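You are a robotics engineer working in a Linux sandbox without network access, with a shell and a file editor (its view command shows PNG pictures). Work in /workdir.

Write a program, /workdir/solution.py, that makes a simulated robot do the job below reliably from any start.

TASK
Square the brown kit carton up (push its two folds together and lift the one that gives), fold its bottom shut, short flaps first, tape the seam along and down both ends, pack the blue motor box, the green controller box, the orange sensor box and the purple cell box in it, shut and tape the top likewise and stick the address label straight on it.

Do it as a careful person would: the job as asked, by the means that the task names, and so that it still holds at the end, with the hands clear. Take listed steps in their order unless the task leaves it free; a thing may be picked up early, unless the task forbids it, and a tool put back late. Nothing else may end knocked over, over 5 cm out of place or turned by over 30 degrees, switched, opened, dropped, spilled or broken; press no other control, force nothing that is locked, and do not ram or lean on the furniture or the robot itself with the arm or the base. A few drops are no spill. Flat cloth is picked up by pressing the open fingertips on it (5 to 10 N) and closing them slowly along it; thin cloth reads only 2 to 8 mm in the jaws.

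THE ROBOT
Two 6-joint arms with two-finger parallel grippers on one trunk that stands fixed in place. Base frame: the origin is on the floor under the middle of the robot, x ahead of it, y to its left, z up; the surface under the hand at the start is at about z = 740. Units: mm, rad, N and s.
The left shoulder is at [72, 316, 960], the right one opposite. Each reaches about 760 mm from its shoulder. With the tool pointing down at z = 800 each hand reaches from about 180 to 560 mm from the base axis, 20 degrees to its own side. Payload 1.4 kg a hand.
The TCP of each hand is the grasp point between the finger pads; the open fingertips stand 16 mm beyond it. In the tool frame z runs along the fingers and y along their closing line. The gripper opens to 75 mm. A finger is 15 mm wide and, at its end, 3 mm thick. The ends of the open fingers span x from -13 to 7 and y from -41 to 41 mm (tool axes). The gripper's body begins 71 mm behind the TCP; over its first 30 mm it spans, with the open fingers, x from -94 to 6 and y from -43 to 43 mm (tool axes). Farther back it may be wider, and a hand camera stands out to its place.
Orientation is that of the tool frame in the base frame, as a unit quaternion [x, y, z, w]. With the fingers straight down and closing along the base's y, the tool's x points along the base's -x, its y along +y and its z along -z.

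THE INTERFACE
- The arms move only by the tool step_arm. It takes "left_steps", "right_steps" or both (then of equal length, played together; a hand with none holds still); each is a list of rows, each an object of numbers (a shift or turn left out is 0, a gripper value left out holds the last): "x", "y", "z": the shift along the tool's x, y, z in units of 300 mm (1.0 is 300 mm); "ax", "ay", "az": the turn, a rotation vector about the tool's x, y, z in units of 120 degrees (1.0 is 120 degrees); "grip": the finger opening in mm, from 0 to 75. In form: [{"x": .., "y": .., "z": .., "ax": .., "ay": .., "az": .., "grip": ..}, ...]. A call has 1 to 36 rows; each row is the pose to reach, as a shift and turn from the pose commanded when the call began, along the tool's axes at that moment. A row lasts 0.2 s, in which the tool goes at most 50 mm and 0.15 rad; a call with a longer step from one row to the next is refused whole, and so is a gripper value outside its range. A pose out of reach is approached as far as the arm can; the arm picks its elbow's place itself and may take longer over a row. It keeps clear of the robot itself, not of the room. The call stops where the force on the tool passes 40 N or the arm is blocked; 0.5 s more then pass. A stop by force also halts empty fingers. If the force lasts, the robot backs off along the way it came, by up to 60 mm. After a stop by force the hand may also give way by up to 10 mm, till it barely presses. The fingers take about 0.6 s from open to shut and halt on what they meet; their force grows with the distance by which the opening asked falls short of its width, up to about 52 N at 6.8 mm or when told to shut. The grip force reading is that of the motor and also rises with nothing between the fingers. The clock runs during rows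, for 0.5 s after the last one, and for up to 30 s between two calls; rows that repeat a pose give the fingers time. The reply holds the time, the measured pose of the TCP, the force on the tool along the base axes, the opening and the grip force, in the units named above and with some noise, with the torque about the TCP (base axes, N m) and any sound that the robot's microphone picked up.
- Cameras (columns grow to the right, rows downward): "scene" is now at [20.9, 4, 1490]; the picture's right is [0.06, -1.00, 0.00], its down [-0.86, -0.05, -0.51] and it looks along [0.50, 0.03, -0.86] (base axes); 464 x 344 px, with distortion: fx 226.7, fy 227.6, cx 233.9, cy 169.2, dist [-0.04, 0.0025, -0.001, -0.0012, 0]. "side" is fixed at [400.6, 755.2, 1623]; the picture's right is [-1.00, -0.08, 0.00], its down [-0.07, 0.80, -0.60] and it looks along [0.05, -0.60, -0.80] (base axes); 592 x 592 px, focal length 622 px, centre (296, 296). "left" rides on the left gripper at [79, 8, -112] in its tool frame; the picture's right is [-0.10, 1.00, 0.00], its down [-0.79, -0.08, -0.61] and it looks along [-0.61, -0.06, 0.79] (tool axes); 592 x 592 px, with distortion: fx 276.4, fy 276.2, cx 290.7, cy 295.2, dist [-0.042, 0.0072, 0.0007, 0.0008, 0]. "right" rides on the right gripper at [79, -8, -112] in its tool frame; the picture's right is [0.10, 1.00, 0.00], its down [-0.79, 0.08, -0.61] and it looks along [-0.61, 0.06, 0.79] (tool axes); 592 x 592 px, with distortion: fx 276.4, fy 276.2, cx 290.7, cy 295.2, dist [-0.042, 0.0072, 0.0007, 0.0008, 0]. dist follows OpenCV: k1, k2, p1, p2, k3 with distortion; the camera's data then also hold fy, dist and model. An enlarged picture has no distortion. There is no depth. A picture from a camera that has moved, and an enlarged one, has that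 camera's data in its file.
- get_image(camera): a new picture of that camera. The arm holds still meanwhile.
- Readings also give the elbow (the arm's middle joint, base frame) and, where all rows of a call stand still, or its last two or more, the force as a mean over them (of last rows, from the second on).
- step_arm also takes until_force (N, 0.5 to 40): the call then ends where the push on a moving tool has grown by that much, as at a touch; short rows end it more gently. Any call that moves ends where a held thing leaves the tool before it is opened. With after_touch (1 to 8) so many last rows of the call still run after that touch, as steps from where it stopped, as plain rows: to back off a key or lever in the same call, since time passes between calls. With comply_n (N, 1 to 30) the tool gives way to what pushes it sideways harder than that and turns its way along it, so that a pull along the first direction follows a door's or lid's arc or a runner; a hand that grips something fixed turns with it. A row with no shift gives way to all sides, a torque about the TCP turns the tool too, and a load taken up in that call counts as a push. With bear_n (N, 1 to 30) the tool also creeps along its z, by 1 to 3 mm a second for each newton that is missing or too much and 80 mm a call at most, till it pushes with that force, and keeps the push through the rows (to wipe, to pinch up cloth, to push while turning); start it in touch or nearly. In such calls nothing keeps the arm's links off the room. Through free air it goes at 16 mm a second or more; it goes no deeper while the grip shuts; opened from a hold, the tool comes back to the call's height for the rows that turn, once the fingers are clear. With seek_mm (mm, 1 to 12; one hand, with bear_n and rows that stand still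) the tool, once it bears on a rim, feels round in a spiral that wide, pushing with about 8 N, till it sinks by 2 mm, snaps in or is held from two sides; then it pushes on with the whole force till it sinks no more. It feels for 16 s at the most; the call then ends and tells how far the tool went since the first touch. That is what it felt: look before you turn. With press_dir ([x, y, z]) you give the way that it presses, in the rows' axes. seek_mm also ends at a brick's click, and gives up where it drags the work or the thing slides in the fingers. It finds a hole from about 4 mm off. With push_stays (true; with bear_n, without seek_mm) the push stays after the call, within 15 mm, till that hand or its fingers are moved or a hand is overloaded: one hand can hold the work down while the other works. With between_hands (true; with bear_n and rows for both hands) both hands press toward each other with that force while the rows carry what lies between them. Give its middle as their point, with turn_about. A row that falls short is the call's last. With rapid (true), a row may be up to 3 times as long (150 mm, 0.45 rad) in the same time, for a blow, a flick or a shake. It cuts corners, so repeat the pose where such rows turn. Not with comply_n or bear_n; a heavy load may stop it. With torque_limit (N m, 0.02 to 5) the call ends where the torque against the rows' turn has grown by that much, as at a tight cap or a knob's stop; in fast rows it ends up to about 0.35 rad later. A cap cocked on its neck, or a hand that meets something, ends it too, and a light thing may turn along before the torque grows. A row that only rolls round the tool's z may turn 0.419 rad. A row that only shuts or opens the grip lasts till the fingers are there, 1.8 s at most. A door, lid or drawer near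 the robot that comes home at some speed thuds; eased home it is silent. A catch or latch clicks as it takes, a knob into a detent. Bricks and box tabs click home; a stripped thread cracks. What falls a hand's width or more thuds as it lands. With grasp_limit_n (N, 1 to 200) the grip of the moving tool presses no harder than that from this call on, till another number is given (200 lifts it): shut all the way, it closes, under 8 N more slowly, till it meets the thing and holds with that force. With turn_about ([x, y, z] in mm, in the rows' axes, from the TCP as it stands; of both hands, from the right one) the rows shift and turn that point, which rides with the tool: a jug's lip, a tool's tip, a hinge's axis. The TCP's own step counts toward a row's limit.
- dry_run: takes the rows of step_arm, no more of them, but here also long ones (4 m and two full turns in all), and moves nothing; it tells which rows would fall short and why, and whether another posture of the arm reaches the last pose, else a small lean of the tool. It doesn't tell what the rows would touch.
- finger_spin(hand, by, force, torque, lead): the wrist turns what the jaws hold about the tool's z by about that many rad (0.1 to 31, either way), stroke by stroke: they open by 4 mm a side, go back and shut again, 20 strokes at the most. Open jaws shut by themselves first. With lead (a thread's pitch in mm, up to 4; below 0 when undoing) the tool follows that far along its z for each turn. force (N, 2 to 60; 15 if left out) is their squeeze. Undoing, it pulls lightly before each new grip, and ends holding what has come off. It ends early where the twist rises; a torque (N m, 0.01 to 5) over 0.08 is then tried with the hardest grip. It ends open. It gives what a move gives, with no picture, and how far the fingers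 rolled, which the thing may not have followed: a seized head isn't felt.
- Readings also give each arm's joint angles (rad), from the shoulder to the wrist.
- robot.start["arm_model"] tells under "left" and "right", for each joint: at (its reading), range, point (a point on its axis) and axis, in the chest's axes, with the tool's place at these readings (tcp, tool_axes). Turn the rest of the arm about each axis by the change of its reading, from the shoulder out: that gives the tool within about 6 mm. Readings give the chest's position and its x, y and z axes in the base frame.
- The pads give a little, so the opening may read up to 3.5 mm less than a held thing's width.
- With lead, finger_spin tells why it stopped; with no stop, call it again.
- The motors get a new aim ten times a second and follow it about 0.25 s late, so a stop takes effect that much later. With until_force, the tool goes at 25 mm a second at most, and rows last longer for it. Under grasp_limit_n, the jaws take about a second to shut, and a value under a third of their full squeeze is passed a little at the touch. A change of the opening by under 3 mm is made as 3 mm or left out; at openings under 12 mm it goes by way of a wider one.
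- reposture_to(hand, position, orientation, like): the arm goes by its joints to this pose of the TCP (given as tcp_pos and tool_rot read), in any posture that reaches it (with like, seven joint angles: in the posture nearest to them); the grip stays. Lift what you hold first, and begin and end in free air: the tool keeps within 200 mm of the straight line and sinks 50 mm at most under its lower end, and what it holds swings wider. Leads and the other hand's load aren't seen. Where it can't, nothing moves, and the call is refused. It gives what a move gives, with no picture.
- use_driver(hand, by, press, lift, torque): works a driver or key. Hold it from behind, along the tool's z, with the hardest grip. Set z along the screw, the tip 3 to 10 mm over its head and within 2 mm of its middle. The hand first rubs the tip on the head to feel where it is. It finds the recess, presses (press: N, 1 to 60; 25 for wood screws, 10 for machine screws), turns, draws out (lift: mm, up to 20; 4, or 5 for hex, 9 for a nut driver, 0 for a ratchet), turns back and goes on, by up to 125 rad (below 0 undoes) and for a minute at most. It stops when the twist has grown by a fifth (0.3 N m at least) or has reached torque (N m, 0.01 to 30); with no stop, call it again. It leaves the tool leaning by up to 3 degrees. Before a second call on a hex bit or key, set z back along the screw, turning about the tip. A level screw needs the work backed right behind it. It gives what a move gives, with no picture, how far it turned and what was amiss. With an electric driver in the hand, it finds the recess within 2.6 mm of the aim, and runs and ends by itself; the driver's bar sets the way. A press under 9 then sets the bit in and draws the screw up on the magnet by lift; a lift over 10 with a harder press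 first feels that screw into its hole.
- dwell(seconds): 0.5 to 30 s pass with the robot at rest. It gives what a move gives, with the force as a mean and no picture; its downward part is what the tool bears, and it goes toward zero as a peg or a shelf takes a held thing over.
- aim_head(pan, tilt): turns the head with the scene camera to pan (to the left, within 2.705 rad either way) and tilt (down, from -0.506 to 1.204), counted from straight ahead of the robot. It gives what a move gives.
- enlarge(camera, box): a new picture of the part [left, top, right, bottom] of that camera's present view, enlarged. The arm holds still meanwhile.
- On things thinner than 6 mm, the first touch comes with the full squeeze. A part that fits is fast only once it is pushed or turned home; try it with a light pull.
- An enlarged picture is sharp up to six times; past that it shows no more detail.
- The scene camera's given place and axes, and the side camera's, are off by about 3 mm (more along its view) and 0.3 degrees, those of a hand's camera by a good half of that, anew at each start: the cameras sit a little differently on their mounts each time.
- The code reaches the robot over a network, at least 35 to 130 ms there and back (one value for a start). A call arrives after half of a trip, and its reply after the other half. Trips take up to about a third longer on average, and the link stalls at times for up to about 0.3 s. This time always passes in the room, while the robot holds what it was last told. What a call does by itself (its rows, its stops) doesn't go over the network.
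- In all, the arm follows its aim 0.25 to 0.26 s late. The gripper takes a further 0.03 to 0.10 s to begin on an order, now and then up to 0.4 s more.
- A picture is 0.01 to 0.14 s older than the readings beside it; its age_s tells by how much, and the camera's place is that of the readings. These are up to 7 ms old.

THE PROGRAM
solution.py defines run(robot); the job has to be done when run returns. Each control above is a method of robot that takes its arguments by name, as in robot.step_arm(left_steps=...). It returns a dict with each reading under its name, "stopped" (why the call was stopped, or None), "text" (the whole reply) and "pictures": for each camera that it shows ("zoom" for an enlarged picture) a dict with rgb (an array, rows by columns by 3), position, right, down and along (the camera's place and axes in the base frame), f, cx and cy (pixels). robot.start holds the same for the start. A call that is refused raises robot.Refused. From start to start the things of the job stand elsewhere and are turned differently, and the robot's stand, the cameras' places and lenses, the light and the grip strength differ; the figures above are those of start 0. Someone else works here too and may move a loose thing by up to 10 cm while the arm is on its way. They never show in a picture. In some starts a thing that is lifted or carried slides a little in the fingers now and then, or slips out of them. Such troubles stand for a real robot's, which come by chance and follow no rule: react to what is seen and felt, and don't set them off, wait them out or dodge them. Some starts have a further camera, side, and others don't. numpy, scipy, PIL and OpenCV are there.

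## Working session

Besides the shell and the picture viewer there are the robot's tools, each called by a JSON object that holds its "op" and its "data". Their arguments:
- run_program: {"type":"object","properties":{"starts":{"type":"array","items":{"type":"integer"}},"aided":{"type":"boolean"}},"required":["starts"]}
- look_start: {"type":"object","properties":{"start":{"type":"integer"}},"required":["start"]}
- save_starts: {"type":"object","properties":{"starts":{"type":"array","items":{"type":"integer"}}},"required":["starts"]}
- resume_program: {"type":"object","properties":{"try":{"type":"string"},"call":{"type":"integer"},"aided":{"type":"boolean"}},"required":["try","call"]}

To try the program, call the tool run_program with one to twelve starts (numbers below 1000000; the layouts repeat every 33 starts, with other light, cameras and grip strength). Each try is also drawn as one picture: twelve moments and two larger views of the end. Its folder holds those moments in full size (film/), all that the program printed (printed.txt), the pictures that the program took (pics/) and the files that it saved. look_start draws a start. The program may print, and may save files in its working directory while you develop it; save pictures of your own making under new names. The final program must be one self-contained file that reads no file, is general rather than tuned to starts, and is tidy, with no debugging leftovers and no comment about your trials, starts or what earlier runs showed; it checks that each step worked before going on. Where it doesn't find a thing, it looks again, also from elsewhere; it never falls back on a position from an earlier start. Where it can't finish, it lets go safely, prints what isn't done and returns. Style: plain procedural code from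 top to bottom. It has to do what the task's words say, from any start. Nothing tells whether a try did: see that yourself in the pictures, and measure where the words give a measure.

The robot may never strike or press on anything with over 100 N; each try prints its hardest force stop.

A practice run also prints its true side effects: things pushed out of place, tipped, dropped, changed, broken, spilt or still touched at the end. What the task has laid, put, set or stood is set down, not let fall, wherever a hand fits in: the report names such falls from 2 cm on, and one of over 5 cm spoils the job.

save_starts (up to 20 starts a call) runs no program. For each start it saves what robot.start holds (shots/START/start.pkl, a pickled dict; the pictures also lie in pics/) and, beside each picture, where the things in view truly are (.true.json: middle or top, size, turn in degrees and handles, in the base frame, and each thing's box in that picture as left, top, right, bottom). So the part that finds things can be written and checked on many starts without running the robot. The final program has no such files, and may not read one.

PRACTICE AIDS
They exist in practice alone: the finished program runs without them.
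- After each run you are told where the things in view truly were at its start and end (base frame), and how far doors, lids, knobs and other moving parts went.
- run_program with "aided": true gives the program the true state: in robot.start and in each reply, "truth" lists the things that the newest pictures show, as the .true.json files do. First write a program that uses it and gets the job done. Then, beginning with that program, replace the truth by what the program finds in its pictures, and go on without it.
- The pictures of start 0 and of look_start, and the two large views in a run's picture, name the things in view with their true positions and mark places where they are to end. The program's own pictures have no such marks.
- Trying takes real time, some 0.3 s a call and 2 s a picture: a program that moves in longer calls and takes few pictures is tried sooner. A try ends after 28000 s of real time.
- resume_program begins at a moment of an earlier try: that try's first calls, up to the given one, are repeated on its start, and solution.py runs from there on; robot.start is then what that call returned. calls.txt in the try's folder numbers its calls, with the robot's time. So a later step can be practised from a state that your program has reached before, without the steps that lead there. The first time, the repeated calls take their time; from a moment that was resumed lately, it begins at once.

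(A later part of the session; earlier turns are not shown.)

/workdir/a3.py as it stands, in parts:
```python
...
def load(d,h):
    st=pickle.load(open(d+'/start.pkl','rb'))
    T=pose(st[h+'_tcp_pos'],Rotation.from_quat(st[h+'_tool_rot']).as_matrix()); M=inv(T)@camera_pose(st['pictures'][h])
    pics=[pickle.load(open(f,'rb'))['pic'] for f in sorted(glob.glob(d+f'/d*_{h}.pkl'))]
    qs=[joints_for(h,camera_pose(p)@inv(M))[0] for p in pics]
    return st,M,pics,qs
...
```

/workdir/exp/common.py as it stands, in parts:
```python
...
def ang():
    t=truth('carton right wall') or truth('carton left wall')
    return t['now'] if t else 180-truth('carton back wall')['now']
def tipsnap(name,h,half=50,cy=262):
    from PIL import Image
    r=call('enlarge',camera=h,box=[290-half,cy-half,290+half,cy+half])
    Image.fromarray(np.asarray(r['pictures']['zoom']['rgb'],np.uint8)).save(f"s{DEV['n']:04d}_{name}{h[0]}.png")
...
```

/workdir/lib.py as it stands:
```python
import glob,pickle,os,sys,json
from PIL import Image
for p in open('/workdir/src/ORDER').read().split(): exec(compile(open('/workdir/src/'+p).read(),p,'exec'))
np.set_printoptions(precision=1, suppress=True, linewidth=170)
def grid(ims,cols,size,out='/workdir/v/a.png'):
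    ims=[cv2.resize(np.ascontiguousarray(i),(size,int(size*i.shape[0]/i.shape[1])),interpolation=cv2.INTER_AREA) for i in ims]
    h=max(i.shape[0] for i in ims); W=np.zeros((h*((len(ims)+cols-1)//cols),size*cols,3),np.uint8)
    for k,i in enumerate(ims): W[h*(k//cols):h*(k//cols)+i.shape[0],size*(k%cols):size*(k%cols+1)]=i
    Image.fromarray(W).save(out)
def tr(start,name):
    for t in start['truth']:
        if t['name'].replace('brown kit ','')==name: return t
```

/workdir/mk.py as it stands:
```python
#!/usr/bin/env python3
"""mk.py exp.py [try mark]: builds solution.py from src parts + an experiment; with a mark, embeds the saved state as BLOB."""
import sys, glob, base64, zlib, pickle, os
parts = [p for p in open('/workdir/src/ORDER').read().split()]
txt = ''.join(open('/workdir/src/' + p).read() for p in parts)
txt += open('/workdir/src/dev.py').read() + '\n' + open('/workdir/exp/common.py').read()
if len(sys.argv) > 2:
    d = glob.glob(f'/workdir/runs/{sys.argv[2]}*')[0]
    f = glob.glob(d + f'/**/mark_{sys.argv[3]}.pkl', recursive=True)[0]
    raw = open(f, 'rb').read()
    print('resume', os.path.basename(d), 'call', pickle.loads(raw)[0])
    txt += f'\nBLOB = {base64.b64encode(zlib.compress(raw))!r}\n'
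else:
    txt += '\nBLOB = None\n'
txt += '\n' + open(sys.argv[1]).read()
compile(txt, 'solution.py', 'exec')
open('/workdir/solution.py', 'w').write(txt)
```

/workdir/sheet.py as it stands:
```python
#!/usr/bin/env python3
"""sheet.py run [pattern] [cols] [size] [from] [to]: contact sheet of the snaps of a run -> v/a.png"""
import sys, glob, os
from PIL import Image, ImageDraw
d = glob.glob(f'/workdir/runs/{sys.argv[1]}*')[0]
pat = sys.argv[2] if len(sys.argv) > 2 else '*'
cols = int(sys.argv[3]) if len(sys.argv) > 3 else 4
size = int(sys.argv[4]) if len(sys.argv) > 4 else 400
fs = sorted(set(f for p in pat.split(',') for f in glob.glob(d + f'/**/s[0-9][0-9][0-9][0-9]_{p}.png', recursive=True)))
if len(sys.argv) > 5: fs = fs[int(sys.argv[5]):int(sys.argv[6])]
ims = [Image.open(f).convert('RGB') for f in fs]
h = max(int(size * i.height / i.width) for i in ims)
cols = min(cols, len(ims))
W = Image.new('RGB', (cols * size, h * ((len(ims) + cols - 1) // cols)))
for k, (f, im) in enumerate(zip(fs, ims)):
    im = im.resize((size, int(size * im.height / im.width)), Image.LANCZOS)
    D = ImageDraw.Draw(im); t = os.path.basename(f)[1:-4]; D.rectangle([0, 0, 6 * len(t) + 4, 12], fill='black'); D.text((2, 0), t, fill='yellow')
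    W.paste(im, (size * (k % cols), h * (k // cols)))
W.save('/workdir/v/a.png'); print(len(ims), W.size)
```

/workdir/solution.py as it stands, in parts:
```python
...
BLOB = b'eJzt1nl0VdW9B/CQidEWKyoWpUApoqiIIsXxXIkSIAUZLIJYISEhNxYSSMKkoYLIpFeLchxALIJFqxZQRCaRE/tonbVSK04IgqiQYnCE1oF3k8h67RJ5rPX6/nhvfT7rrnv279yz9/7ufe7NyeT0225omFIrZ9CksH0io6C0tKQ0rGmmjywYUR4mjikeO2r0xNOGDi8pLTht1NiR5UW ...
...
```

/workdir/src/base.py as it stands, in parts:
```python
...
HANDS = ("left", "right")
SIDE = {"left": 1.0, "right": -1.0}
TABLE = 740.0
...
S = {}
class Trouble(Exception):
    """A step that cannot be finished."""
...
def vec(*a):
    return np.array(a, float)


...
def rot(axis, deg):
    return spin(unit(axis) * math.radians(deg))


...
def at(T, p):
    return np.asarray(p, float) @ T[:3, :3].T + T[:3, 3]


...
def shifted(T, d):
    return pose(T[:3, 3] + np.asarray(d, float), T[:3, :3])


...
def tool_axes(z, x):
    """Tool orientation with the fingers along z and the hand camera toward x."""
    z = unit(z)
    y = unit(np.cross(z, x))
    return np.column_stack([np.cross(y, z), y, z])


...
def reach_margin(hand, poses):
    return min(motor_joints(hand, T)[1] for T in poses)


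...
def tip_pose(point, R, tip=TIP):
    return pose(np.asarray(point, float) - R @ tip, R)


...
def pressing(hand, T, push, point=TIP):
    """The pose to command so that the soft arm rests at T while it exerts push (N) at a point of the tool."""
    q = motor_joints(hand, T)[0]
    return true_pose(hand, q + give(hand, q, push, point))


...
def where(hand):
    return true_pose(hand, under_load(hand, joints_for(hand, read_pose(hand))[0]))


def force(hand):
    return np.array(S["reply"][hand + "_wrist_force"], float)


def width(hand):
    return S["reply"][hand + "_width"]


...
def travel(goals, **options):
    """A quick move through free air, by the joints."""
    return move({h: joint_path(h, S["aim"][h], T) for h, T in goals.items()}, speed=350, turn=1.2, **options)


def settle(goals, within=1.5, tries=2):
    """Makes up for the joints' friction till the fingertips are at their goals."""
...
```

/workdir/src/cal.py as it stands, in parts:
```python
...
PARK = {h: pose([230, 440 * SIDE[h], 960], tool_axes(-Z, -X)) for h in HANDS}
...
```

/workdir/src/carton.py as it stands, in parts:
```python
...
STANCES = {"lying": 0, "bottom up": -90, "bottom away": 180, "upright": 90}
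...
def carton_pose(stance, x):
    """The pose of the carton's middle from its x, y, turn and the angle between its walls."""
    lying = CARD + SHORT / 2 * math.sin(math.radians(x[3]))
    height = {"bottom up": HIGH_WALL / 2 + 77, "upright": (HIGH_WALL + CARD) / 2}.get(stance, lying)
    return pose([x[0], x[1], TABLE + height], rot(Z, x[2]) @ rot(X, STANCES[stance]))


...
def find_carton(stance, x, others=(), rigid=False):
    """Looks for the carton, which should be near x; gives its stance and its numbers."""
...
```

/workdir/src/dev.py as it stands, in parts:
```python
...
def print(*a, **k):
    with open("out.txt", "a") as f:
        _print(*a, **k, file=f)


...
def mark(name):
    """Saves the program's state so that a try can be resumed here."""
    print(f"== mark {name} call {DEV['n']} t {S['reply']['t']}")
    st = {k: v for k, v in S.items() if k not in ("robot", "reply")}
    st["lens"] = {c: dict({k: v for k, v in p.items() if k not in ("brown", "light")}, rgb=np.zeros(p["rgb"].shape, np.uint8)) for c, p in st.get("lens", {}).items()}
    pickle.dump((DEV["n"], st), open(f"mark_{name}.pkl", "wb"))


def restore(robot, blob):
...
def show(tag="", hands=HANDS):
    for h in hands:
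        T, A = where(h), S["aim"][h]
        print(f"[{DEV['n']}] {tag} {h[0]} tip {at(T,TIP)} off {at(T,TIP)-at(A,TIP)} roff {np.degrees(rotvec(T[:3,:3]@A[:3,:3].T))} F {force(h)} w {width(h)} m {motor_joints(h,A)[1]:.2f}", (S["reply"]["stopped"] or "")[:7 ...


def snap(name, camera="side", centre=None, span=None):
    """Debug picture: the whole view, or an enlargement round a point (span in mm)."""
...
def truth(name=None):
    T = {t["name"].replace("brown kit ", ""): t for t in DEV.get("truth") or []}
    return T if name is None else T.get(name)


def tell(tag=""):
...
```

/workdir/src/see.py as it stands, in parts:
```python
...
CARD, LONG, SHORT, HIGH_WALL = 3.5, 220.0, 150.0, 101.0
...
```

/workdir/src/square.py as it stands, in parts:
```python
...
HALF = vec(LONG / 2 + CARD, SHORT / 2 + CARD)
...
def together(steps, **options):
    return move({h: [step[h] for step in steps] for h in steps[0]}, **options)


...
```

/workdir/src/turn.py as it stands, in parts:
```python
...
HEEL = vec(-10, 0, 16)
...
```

```bash
cd /workdir && cat > a15.py <<'EOF'
from lib import *
exec(open('/workdir/exp/common.py').read())
np.set_printoptions(precision=2,suppress=True,linewidth=200)
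ERR=[pickle.load(open(f,'rb'))[1]['error'] for f in sorted(glob.glob('runs/038*/mark_cal.pkl'))+glob.glob('runs/015*/mark_cal.pkl')]
for e in ERR: print(e['left'][:9],e['right'][:9])
S['load']={}
def P(h,x,y,z,dip,slant,f,gap=0):
    n=-SIDE[h]*Y; d=math.cos(math.radians(dip))*X-math.sin(math.radians(dip))*Z; s=math.radians(slant)
    T=tip_pose(vec(x,y,z)-(113.5+gap)*n,tool_axes(math.cos(s)*d+math.sin(s)*n,-n),HEEL)
    return pressing(h,T,f*n,HEEL)
def m(x,y,z,dip,slant):
    out=[]
    for e in ERR:
        S['error']=e
        out.append(min(reach_margin(h,[P(h,x,y,z,dip,slant,9),P(h,x,y,z,dip,slant,0,20),P(h,x,y,z+25,dip,slant,9)]) for h in HANDS))
    return min(out)
print('start z 853: rows x,y; columns dip 10,15,20,25,30 for slant 62|70|78')
for x in (380,410,440,470):
    for y in (0,25,50):
        print(x,y,*[np.array([m(x,y,853,d,s) for d in (10,15,20,25,30)]) for s in (62,70,78)])
print('end z 892: dips 90,95,100,105,110 for slant 75|77|79')
for x in (400,430,460,490):
    for y in (0,20,40):
        print(x,y,*[np.array([m(x,y,892,d,s) for d in (90,95,100,105,110)]) for s in (75,77,79)])
EOF
python3 a15.py
```

```text
[ 0.03 -0.69  0.83 -0.    0.17 -7.28  6.95 -6.85  3.07] [-0.13 -0.75 -0.02  4.01  0.54 -1.02 19.28  3.75 -2.2 ]
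[-0.04 -2.28  1.06 -1.54 -1.2   6.26  5.44  7.97 -5.1 ] [ 0.11 -0.86  0.66  0.08  1.37  0.   10.04  5.47  2.82]
[ 0.75 -2.44  0.63  1.45  2.33  0.61 10.93 -0.93 -6.85] [-0.56 -1.16  0.48  2.22  0.77  0.91 12.2   5.22 -5.84]
[ 0.14 -0.99  0.58  3.1  -0.01  0.52 18.34 -1.2  -0.83] [  0.47  -1.17   1.04  -4.81   0.47  -0.97 -12.49   0.07   3.68]
[ 0.03 -1.21  1.16 -0.38  0.85 -1.14  4.47 -4.62 -0.79] [-0.4  -0.73  1.15  0.44 -0.47 -0.89  7.78 -0.23  2.4 ]
[-0.68 -0.81  0.95  2.63 -2.08  1.67 17.65  6.5  -1.06] [ -0.    -0.85  -0.02  -3.43  -0.52   1.78 -12.37   1.62   2.95]
[-0.81 -0.83  1.19  2.25 -2.11  2.16 16.41  3.91 -0.63] [  0.04  -1.07   0.34  -3.61  -0.43   1.55 -10.25   2.15   3.68]
[ 0.12 -0.95  1.18 -0.2   0.1  -7.18  7.9  -6.7   2.56] [-0.14 -0.77 -0.02  4.02  0.5  -1.02 19.22  3.7  -2.39]
start z 853: rows x,y; columns dip 10,15,20,25,30 for slant 62|70|78
380 0 [-0.74 -0.59 -0.4  -0.21 -0.02] [-0.63 -0.49 -0.34 -0.19 -0.02] [-0.52 -0.41 -0.29 -0.16 -0.03]
380 25 [-0.74 -0.58 -0.42 -0.25 -0.07] [-0.64 -0.52 -0.38 -0.24 -0.09] [-0.55 -0.46 -0.35 -0.24 -0.19]
380 50 [-0.71 -0.57 -0.41 -0.25 -0.09] [-0.64 -0.51 -0.4  -0.27 -0.14] [-2.6  -1.06 -1.06 -1.09 -1.19]
410 0 [-0.55 -0.4  -0.23 -0.06  0.11] [-0.46 -0.32 -0.18 -0.04  0.11] [-0.37 -0.26 -0.14 -0.02  0.11]
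410 25 [-0.55 -0.4  -0.26 -0.1   0.06] [-0.47 -0.35 -0.23 -0.09  0.05] [-0.4  -0.3  -0.2  -0.09 -0.07]
410 50 [-0.53 -0.4  -0.25 -0.11  0.04] [-0.47 -0.36 -0.25 -0.13 -0.01] [-1.07 -1.12 -1.06 -0.97 -0.89]
440 0 [-0.39 -0.25 -0.09  0.07  0.23] [-0.31 -0.18 -0.05  0.09  0.23] [-0.24 -0.13 -0.01  0.1   0.11]
440 25 [-0.39 -0.26 -0.12  0.03  0.18] [-0.33 -0.22 -0.09  0.03  0.17] [-0.27 -0.17 -0.07  0.03  0.03]
440 50 [-0.38 -0.25 -0.12  0.01  0.15] [-0.33 -0.23 -0.12 -0.    0.11] [-0.69 -0.75 -0.75 -0.73 -0.7 ]
470 0 [-0.26 -0.12  0.03  0.18  0.33] [-0.19 -0.06  0.07  0.2   0.26] [-0.12 -0.01  0.1   0.11  0.11]
470 25 [-0.26 -0.13  0.    0.14  0.28] [-0.21 -0.09  0.02  0.15  0.2 ] [-0.15 -0.06  0.04  0.05  0.05]
470 50 [-0.26 -0.13 -0.01  0.12  0.25] [-0.21 -0.11 -0.    0.11  0.13] [-0.22 -0.41 -0.49 -0.52 -0.53]
end z 892: dips 90,95,100,105,110 for slant 75|77|79
400 0 [0.13 0.12 0.12 0.12 0.11] [0.1  0.09 0.09 0.09 0.08] [0.07 0.06 0.06 0.06 0.06]
400 20 [0.12 0.12 0.12 0.12 0.11] [0.09 0.09 0.1  0.09 0.09] [-0.01  0.02  0.04  0.07  0.06]
400 40 [-0.03 -0.    0.02  0.05  0.02] [-0.12 -0.09 -0.05 -0.02 -0.03] [-0.23 -0.18 -0.14 -0.1  -0.08]
430 0 [0.13 0.12 0.12 0.12 0.11] [0.1  0.09 0.09 0.09 0.08] [0.07 0.06 0.06 0.06 0.06]
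430 20 [0.12 0.12 0.12 0.12 0.1 ] [0.09 0.09 0.1  0.09 0.06] [0.03 0.05 0.07 0.07 0.01]
430 40 [ 0.    0.03  0.05  0.03 -0.05] [-0.08 -0.05 -0.02 -0.02 -0.09] [-0.19 -0.15 -0.11 -0.08 -0.15]
460 0 [0.13 0.12 0.12 0.12 0.1 ] [0.1  0.09 0.09 0.09 0.08] [0.07 0.06 0.06 0.06 0.06]
460 20 [0.12 0.12 0.12 0.12 0.01] [ 0.09  0.09  0.09  0.07 -0.02] [ 0.06  0.07  0.07  0.01 -0.07]
460 40 [ 0.04  0.06  0.05 -0.04 -0.13] [-0.05 -0.02 -0.01 -0.09 -0.17] [-0.15 -0.11 -0.08 -0.16 -0.23]
490 0 [ 0.13  0.12  0.12  0.11 -0.03] [ 0.1   0.09  0.09  0.09 -0.04] [ 0.07  0.06  0.06  0.06 -0.05]
490 20 [ 0.12  0.12  0.12  0.02 -0.09] [ 0.09  0.09  0.09 -0.02 -0.13] [ 0.06  0.07  0.02 -0.08 -0.18]
490 40 [ 0.06  0.07 -0.03 -0.14 -0.24] [-0.02  0.   -0.09 -0.19 -0.29] [-0.11 -0.09 -0.17 -0.26 -0.35]
```

```bash
cd /workdir && cat > src/turn.py <<'EOF'


# ---------------------------------------------------------------- turning the carton over

HEEL = vec(-10, 0, 16)


def squeeze_pose(point, inward, dip):
    """Both fingertips on an end wall, their line dip off the upright; the fingers stay nearly level, as they slide otherwise."""
    slant = max(math.radians(64), math.acos(min(1.0, 0.22 / math.sin(math.radians(np.clip(dip, 5, 90))))))
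    ahead = np.cross(Z, inward) * -np.sign(inward[1])
    d = math.cos(math.radians(dip)) * ahead - math.sin(math.radians(dip)) * Z
    return tip_pose(point, tool_axes(math.cos(slant) * d + math.sin(slant) * inward, -inward), HEEL)


def carry(stance, x, to, goal, spot, opening, squeeze=9.0):
    """Takes the carton between the hands, at a spot of its end walls, and sets it down at goal in another stance."""
    first, last = STANCES[stance], STANCES[to]
    edge = vec(0, -(HIGH_WALL + CARD) / 2 if "upright" in (stance, to) else HIGH_WALL / 2 + 77, -HALF[1])
    pivot = carton_pose(to, [*goal, -90, 90]) @ np.r_[edge, 1]

    def hold(hand, dip, t, way, gap=0.0, push=0.0, up=0.0):
        R = rot(Z, x[2] + (-90 - x[2]) * way) @ rot(X, first + (last - first) * t)
        middle = vec(*pivot[:2], TABLE + up) - R @ edge
        middle[:2] += (1 - way) * (x[:2] - middle[:2]) if t < 0.6 else 0
        inward = SIDE[hand] * R[:, 0]
        shear = spot[1] / math.tan(math.radians(x[3])) if push == 0 and t == 0 else 0
        point = middle + R @ vec(shear, *spot) - (HALF[0] + gap) * inward
        return pressing(hand, squeeze_pose(point, inward, dip), push * inward + 0.03 * up * Z, HEEL)

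    def dips(hand, t):
        tried = range(90, 115, 3) if (first < last and t == 0) or (first > last and t == 1) else range(12, 49, 3)
        good = [d for d in tried if reach_margin(hand, [hold(hand, d, t, t, 25, 0, 30), hold(hand, d, t, t, 18), hold(hand, d, t, t, 0, squeeze, 25)]) > 0.05]
        if not good:
            raise Trouble("the carton is out of the hands' reach")
        return good[-1] if tried[0] == 90 else good[0]

    ends = {h: (dips(h, 0), dips(h, 1)) for h in HANDS}
    sweep = min(abs(last - first), *(abs(b - a) for a, b in ends.values()))
    sense = np.sign(first - last)
    start = {h: (a + b - sense * sweep) / 2 if sense else max(a, b) for h, (a, b) in ends.items()}
    part = sweep / 90 if sense else 1
    print('dips',ends,sweep,start)

    def both(t, way, **how):
        return {h: hold(h, start[h] + sense * min(90 * t, sweep), t, way, **how) for h in HANDS}

    travel(both(0, 0, gap=28, up=70), grips={h: opening for h in HANDS})
    together([both(0, 0, gap=25, up=4), both(0, 0, gap=18)], speed=120)
    settle(both(0, 0, gap=18), 2.5)
    together([both(0, 0), both(0, 0, push=squeeze), both(0, 0, push=squeeze, up=25)], speed=70); show('lifted')
    together([both(k * part / 6, min(1, k / 3), push=squeeze, up=25) for k in range(1, 7)], speed=120); show('turned'); snap('tu'); tell()
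    together([both(part, 1, push=squeeze), both(1, 1, push=squeeze / 2, up=-4)], speed=60); show('down'); snap('do'); tell()
    together([both(1, 1), both(1, 1, gap=25, up=30)], speed=100)
    travel({h: shifted(PARK[h], 100 * X) for h in HANDS})
EOF
cat > exp/r6.py <<'EOF'
def run(robot):
    restore(robot,BLOB); S['flaps']={}
    x=vec(455.2,45.7,-89.4,78.6)
    carry('lying',x,'bottom up',vec(440,0),(-5,40),40)
    st,x=find_carton('bottom up',vec(440,0,-90,90),['lying']); tell(); snap('end')
    S['x']=x; mark('stand')
EOF
./mk.py exp/r6.py 030 lying
```

```text
resume 030_start45 call 88
```

{"op": "resume_program", "data": {"try": "030_start45", "call": 88, "aided": true}}

```text
start 45: the program ran to its end; ended at 129 s after 14 calls; force stops 0; side effects: none; picture: runs/046_start45/film.png
truly, at the start (base frame, mm): brown kit carton middle [479.0, 34.0, 742.0], turned -90.0 degrees; blue motor box middle [431.0, 501.0, 762.0], turned -42.0 degrees; brown kit carton inside top [435.0, 34.0, 818.0], turned -90.0 degrees; green controller box middle [499.0, 429.0, 759.0], turned -49.0 degrees; orange sensor box middle [354.0, 425.0, 760.0], turned -51.0 degrees; purple cell box middle [424.0, 353.0, 759.0], turned -40.0 degrees; address label middle [529.0, -450.0, 815.0], turned -90.0 degrees; red tape gun middle [476.0, -295.0, 769.0], turned 0.0 degrees; label feeder middle [555.0, -450.0, 777.0], turned -90.0 degrees; brown kit carton right bottom flap middle [394.0, -151.0, 744.0], turned to -0.0 degrees (shut 90.0, open 0.0); order board middle [425.0, 425.0, 744.0], turned -45.0 degrees; brown kit carton back bottom flap middle [390.0, -116.0, 751.0], turned to 0.0 degrees (shut 90.0, open 0.0); brown kit carton right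 wall middle [479.0, -151.0, 744.0], turned to 2.0 degrees (shut 90.0, open 0.0); brown kit carton back wall middle [479.0, -116.0, 751.0], turned to 178.0 degrees (shut 90.0, open 0.0); brown kit carton back top flap middle [568.0, -116.0, 751.0], turned to 0.0 degrees (shut 90.0, open 0.0)
truly, at the end (base frame, mm): brown kit carton middle [345.0, -11.0, 742.0], turned -89.0 degrees; blue motor box middle [431.0, 501.0, 762.0], turned -42.0 degrees; green controller box middle [499.0, 429.0, 759.0], turned -49.0 degrees; orange sensor box middle [354.0, 425.0, 760.0], turned -51.0 degrees; purple cell box middle [424.0, 353.0, 759.0], turned -40.0 degrees; address label middle [529.0, -450.0, 815.0], turned -90.0 degrees; order board middle [425.0, 425.0, 744.0], turned -45.0 degrees; red tape gun middle [423.0, -271.0, 769.0], turned 60.0 degrees; brown kit carton right bottom flap middle [262.0, -135.0, 817.0], turned to 0.0 degrees (shut 90.0, open 0.0); brown kit carton right wall middle [347.0, -133.0, 818.0], turned to 81.5 degrees (shut 90.0, open 0.0); label feeder middle [555.0, -450.0, 777.0], turned -90.0 degrees; brown kit carton left bottom flap middle [258.0, 88.0, 818.0], turned to 0.4 degrees (shut 90.0, open 0.0); brown kit carton left wall middle [343.0, 90.0, 818.0], turned to 81.5 degrees (shut 90.0, open 0.0); brown kit carton right top flap middle [432.0, -131.0, 818.0], turned to 1.1 degrees (shut 90.0, open 0.0); brown kit carton back bottom flap middle [256.0, -34.0, 894.0], turned to 0.1 degrees (shut 90.0, open 0.0); brown kit carton left top flap middle [428.0, 91.0, 818.0], turned to 1.1 degrees (shut 90.0, open 0.0)
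truly, parts that move: brown kit carton right bottom flap turns from 90 (shut) to 0 (open) degrees: -0 at the start, -0 to -0 on the way, 0 at the end; brown kit carton back bottom flap turns from 90 (shut) to 0 (open) degrees: 0 at the start, 0 to 0.1 on the way, 0.1 at the end; brown kit carton right wall turns from 90 (shut) to 0 (open) degrees: 2 at the start, 2 to 90.3 on the way, 81.5 at the end; brown kit carton back wall turns from 90 (shut) to 0 (open) degrees: 178 at the start, 89.7 to 178 on the way, 98.5 at the end; brown kit carton back top flap turns from 90 (shut) to 0 (open) degrees: 0 at the start, 0 to 0.3 on the way, 0.3 at the end; brown kit carton left wall turns from 90 (shut) to 0 (open) degrees: 78.9 at the start, 78.9 to 90.3 on the way, 81.5 at the end; brown kit carton right top flap turns from 90 (shut) to 0 (open) degrees: 1 at the start, 1 to 1.1 on the way, 1.1 at the end; brown kit carton left top flap turns from 90 (shut) to 0 (open) degrees: 1.2 at the start, 1.1 to 1.2 on the way, 1.1 at the end
```

```bash
cd /workdir && cat runs/046*/out.txt; ./sheet.py 046 '*' 4 400
```

```text
dips {'left': (18, 114), 'right': (18, 105)} 87 {'left': np.float64(22.5), 'right': np.float64(18.0)}
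[93] lifted l tip [455.1 158.5 884.1] off [20.5 24.8 -7.1] roff [1.9 0.4 7.6] F [-0.6  7.2  0. ] w 40.0 m 0.30 
[93] lifted r tip [455.4 -66.9 884.5] off [ 20.6 -27.7 -12.2] roff [-1.2  1.8 -7.4] F [ 1.4 -7.6 -1.6] w 40.0 m 0.15 
[94] turned l tip [472.3 111.2 918.1] off [ 8.2 21.4  5.2] roff [ 1.8 -0.6  2.6] F [-4.5  5.1  2.1] w 39.8 m 0.09 
[94] turned r tip [ 474.6 -111.   922.3] off [ 10.9 -23.    9.9] roff [-0.9 -1.6 -3. ] F [-5.  -4.5  3. ] w 39.8 m 0.10 
[95]  carton ([392.0, 1.0, 824.0], -89.0, 46) bw=92.3 ltf=1.2 lw=87.7 rtf=1.0 rw=87.7
[96] down l tip [477.4 110.1 874.5] off [3.3 7.6 7.3] roff [-0.7  0.7  1.4] F [-4.4  0.   1.7] w 40.0 m 0.14 
[96] down r tip [ 481.6 -112.6  875.1] off [  7.2 -10.9   8.3] roff [ 1.1 -1.2 -1.9] F [ 1.1 -3.2  0.5] w 40.0 m 0.14 
[97]  carton ([394.0, 0.0, 837.0], -88.0, 54) bw=94.6 ltf=1.1 lw=85.4 rtf=1.1 rw=85.4
[101] SEEN lying [344.1 -20.2 -88.8  82.3] share 0.72 TRUE lying [345.  -21.7 -89.   81.6] rms 0.5 err [-0.9  1.5  0.1  0.7]
[101]  carton ([345.0, -11.0, 742.0], -89.0, 0) lw=81.5 rtf=1.1 rw=81.5
== mark stand call 102 t 127.1
3 (1200, 400)
```

View /workdir/v/a.png

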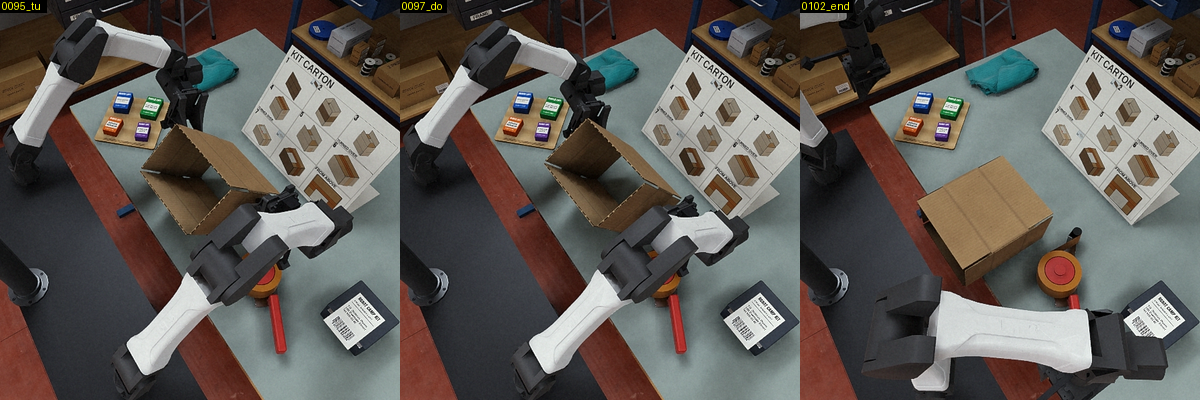

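```bash
cd /workdir && grep -h "^#9[346]" runs/046*/log.txt | cut -c1-800
```

```text
#93 step_arm {'left_steps': 9, 'right_steps': 9} real 40.0 stopped=None | t: 116.2 | left_tcp_pos: [445.7, 166.5, 895.3] | left_tool_rot: [0.71, 0.256, 0.061, 0.654] | left_wrist_force: [-0.6, 7.2, 0.0] | left_torque: [0.03, -0.01, -0.09] | left_width: 40.0 | left_finger_force: 0.5 | left_joint angles: [0.016, 0.475, 0.0, 2.641, -1.237, 0.475, -1.595] | right_tcp_pos: [461.2, -83.7, 872.1] | right_tool_rot: [0.714, -0.254, 0.035, -0.652] | right_wrist_force: [1.4, -7.6, -1.6] | right_torque: [-0.04, -0.02, 0.04] | right_width: 40.0 | right_finger_force: 0.1 | right_joint angles: [0.269, 0.644, 0.0, 2.496, -1.333, 0.677, -1.468] | left joints allow a turn about the tool's z of: [0.349, -3.665] | right joints allow a turn about the tool's z of: [3.491, -0.524]
#94 step_arm {'left_steps': 14, 'right_steps': 14} real 59.7 stopped=None | t: 119.7 | left_tcp_pos: [465.6, 117.8, 912.5] | left_tool_rot: [0.499, 0.586, -0.517, 0.375] | left_wrist_force: [-4.5, 5.1, 2.1] | left_torque: [-0.01, -0.01, 0.17] | left_width: 39.8 | left_finger_force: 0.0 | left_joint angles: [0.065, 0.75, 0.0, 1.445, 1.012, 0.185, -1.4] | right_tcp_pos: [478.4, -128.4, 918.1] | right_tool_rot: [-0.476, 0.59, 0.529, 0.381] | right_wrist_force: [-5.0, -4.5, 3.0] | right_torque: [-0.04, -0.09, -0.19] | right_width: 39.8 | right_finger_force: 0.0 | right_joint angles: [0.033, 0.812, 0.0, 1.335, 1.141, 0.152, -1.45] | left joints allow a turn about the tool's z of: [0.698, -3.665] | right joints allow a turn about the tool's z of: [3.665, -0.524]
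#96 step_arm {'left_steps': 5, 'right_steps': 5} real 73.6 stopped=None | t: 121.6 | left_tcp_pos: [470.7, 117.5, 868.2] | left_tool_rot: [0.494, 0.593, -0.522, 0.365] | left_wrist_force: [-4.4, 0.0, 1.7] | left_torque: [-0.11, 0.05, 0.04] | left_width: 40.0 | left_finger_force: 0.1 | left_joint angles: [0.065, 0.86, 0.0, 1.433, 0.948, 0.192, -1.405] | right_tcp_pos: [485.3, -130.7, 871.2] | right_tool_rot: [-0.476, 0.597, 0.527, 0.375] | right_wrist_force: [1.1, -3.2, 0.5] | right_torque: [0.07, -0.02, -0.05] | right_width: 40.0 | right_finger_force: 0.7 | right_joint angles: [0.03, 0.915, 0.0, 1.337, 1.04, 0.166, -1.445] | left joints allow a turn about the tool's z of: [0.698, -3.665] | right joints allow a turn about the tool's z of: [3.665, -0.524]
```

```bash
cd /workdir && python3 - <<'EOF'
s=open('src/turn.py').read()
s=s.replace("""    together([both(k * part / 6, min(1, k / 3), push=squeeze, up=25) for k in range(1, 7)], speed=120); show('turned'); snap('tu'); tell()
""","""    mark('lifted')
    for k in range(1,9):
        together([both(k * part / 8, min(1, k / 4), push=squeeze, up=35)], speed=120); snap('tu'); fingers(k*sweep/8)
        if k in (4,6): tipsnap('tip','left',110); tipsnap('tip','right',110)
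    return
""")
open('exp/turn_dbg.py','w').write(s+'''
def fingers(tag):
    T=truth(); c=T['carton']; out=[]
    ce=(vec(*T['carton left wall']['centre'])+vec(*T['carton right wall']['centre']))/2+vec(3,2,0) if 'carton left wall' in T and 'carton right wall' in T else None
    R=rot(Y,c['tilt'])
    for h in HANDS:
        W=where(h); o=width(h)/2+1.5
        out.append((np.round((at(W,[[-10,o,16],[-10,-o,16]])-ce)@R).tolist() if ce is not None else None,'zdown %.2f'%-W[2,2],'y.n %.1f'%math.degrees(W[1,1]),force(h).round(0).tolist()))
    print(round(tag),'tilt',c['tilt'],'yaw',c['yaw'],'ang',ang(),ce,*out)
def run(robot):
    restore(robot,BLOB); S['flaps']={}
    x=vec(455.2,45.7,-89.4,78.6)
    carry('lying',x,'bottom up',vec(440,0),(-15,30),60)
''')
EOF
./mk.py exp/turn_dbg.py 030 lying
```

```text
resume 030_start45 call 88
```

{"op": "resume_program", "data": {"try": "030_start45", "call": 88, "aided": true}}

```text
start 45: the program ran to its end; ended at 129 s after 25 calls; force stops 0; side effects: kit carton right is still touched; kit carton left is still touched; picture: runs/047_start45/film.png
truly, at the start (base frame, mm): brown kit carton middle [479.0, 34.0, 742.0], turned -90.0 degrees; blue motor box middle [431.0, 501.0, 762.0], turned -42.0 degrees; brown kit carton inside top [435.0, 34.0, 818.0], turned -90.0 degrees; green controller box middle [499.0, 429.0, 759.0], turned -49.0 degrees; orange sensor box middle [354.0, 425.0, 760.0], turned -51.0 degrees; purple cell box middle [424.0, 353.0, 759.0], turned -40.0 degrees; address label middle [529.0, -450.0, 815.0], turned -90.0 degrees; red tape gun middle [476.0, -295.0, 769.0], turned 0.0 degrees; label feeder middle [555.0, -450.0, 777.0], turned -90.0 degrees; brown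 kit carton right bottom flap middle [394.0, -151.0, 744.0], turned to -0.0 degrees (shut 90.0, open 0.0); order board middle [425.0, 425.0, 744.0], turned -45.0 degrees; brown kit carton back bottom flap middle [390.0, -116.0, 751.0], turned to 0.0 degrees (shut 90.0, open 0.0); brown kit carton right wall middle [479.0, -151.0, 744.0], turned to 2.0 degrees (shut 90.0, open 0.0); brown kit carton back wall middle [479.0, -116.0, 751.0], turned to 178.0 degrees (shut 90.0, open 0.0); brown kit carton back top flap middle [568.0, -116.0, 751.0], turned to 0.0 degrees (shut 90.0, open 0.0)
truly, at the end (base frame, mm): brown kit carton middle [396.0, 3.0, 818.0], turned -89.0 degrees; blue motor box middle [431.0, 501.0, 762.0], turned -42.0 degrees; brown kit carton inside top [410.0, 3.0, 906.0], turned -89.0 degrees; green controller box middle [499.0, 429.0, 759.0], turned -49.0 degrees; orange sensor box middle [354.0, 425.0, 760.0], turned -51.0 degrees; purple cell box middle [424.0, 353.0, 759.0], turned -40.0 degrees; address label middle [529.0, -450.0, 815.0], turned -90.0 degrees; brown kit carton left wall middle [443.0, 112.0, 878.0], turned to 87.5 degrees (shut 90.0, open 0.0); brown kit carton right wall middle [445.0, -111.0, 878.0], turned to 87.5 degrees (shut 90.0, open 0.0); brown kit carton right bottom flap middle [379.0, -112.0, 931.0], turned to -0.0 degrees (shut 90.0, open 0.0); brown kit carton left bottom flap middle [377.0, 111.0, 931.0], turned to 0.8 degrees (shut 90.0, open 0.0); brown kit carton left top flap middle [509.0, 112.0, 824.0], turned to 1.2 degrees (shut 90.0, open 0.0); brown kit carton right top flap middle [511.0, -110.0, 824.0], turned to 1.0 degrees (shut 90.0, open 0.0); brown kit carton back wall middle [493.0, -2.0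, 937.0], turned to 92.5 degrees (shut 90.0, open 0.0); brown kit carton back bottom flap middle [424.0, -3.0, 993.0], turned to 0.0 degrees (shut 90.0, open 0.0); brown kit carton back top flap middle [562.0, -1.0, 881.0], turned to 0.0 degrees (shut 90.0, open 0.0)
truly, parts that move: brown kit carton right bottom flap turns from 90 (shut) to 0 (open) degrees: -0 at the start, -0 to -0 on the way, -0 at the end; brown kit carton back bottom flap turns from 90 (shut) to 0 (open) degrees: 0 at the start, 0 to 0 on the way, 0 at the end; brown kit carton right wall turns from 90 (shut) to 0 (open) degrees: 2 at the start, 2 to 90.4 on the way, 87.5 at the end; brown kit carton back wall turns from 90 (shut) to 0 (open) degrees: 178 at the start, 89.6 to 178 on the way, 92.5 at the end; brown kit carton back top flap turns from 90 (shut) to 0 (open) degrees: 0 at the start, 0 to 0 on the way, 0 at the end; brown kit carton left wall turns from 90 (shut) to 0 (open) degrees: 78.9 at the start, 78.9 to 90.4 on the way, 87.5 at the end; brown kit carton right top flap turns from 90 (shut) to 0 (open) degrees: 1 at the start, 1 to 1 on the way, 1 at the end; brown kit carton left top flap turns from 90 (shut) to 0 (open) degrees: 1.2 at the start, 1.2 to 1.2 on the way, 1.2 at the end
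```

```bash
cd /workdir && cat runs/047*/out.txt; ./sheet.py 047 'tip*' 4 400
```

```text
dips {'left': (21, 114), 'right': (21, 105)} 84 {'left': np.float64(25.5), 'right': np.float64(21.0)}
[93] lifted l tip [444.1 158.8 872. ] off [19.  24.3 -9.5] roff [2.3 0.9 7.2] F [-0.3  6.4 -3.2] w 60.0 m 0.31 
[93] lifted r tip [446.3 -66.5 873.1] off [ 20.5 -26.3 -14.2] roff [-1.6  2.6 -7.4] F [-0.1 -6.7 -3.7] w 59.8 m 0.15 
== mark lifted call 93 t 116.1
10 tilt 9 yaw -91.0 ang 90.4 [407.5  36.  881. ] ([[-1.0, 111.0, 58.0], [-28.0, 111.0, 1.0]], 'zdown 0.21', 'y.n 0.0', [2.0, 7.0, -2.0]) ([[-30.0, -109.0, 2.0], [-7.0, -109.0, 60.0]], 'zdown 0.20', 'y.n -0.1', [2.0, -6.0, -4.0])
21 tilt 20 yaw -89.0 ang 89.4 [365.  25. 899.] ([[-3.0, 111.0, 55.0], [-30.0, 111.0, -1.0]], 'zdown 0.21', 'y.n 0.0', [0.0, 5.0, -4.0]) ([[-28.0, -110.0, 2.0], [-5.0, -110.0, 61.0]], 'zdown 0.20', 'y.n -0.4', [0.0, -5.0, -1.0])
32 tilt 30 yaw -90.0 ang 90.1 [337.   12.5 912. ] ([[-2.0, 110.0, 56.0], [-30.0, 110.0, -1.0]], 'zdown 0.21', 'y.n -0.1', [2.0, 6.0, -1.0]) ([[-28.0, -110.0, 0.0], [-5.0, -110.0, 58.0]], 'zdown 0.21', 'y.n -0.5', [0.0, -4.0, -2.0])
42 tilt 25 yaw -90.0 ang 90.0 [334.5   2.  912. ] ([[-3.0, 110.0, 58.0], [-44.0, 111.0, 10.0]], 'zdown 0.21', 'y.n -0.5', [-3.0, 5.0, -1.0]) ([[-44.0, -111.0, 9.0], [-5.0, -110.0, 58.0]], 'zdown 0.21', 'y.n -0.6', [-3.0, -4.0, -2.0])
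52 tilt 32 yaw -90.0 ang 89.1 [362.    0.5 913.5] ([[-3.0, 110.0, 59.0], [-48.0, 110.0, 14.0]], 'zdown 0.21', 'y.n -0.4', [-4.0, 3.0, -0.0]) ([[-45.0, -112.0, 11.0], [-4.0, -111.0, 59.0]], 'zdown 0.21', 'y.n -0.5', [-2.0, -2.0, -1.0])
63 tilt 32 yaw -89.0 ang 88.6 [393.5   1.  905.5] ([[-4.0, 110.0, 57.0], [-56.0, 110.0, 22.0]], 'zdown 0.22', 'y.n -0.7', [-4.0, 3.0, -0.0]) ([[-52.0, -112.0, 21.0], [-3.0, -111.0, 60.0]], 'zdown 0.21', 'y.n -0.3', [-3.0, -2.0, -1.0])
74 tilt 34 yaw -89.0 ang 88.1 [422.5   1.5 891.5] ([[-1.0, 109.0, 58.0], [-58.0, 110.0, 31.0]], 'zdown 0.22', 'y.n -0.4', [-5.0, 5.0, -0.0]) ([[-58.0, -111.0, 30.0], [-4.0, -111.0, 61.0]], 'zdown 0.21', 'y.n -0.5', [2.0, -8.0, -1.0])
84 tilt 39 yaw -89.0 ang 87.5 [447.    2.5 878. ] ([[0.0, 109.0, 57.0], [-59.0, 109.0, 36.0]], 'zdown 0.20', 'y.n -0.4', [-5.0, 4.0, 0.0]) ([[-61.0, -111.0, 35.0], [-4.0, -111.0, 61.0]], 'zdown 0.21', 'y.n -0.2', [-7.0, -5.0, 1.0])
4 (1600, 400)
```

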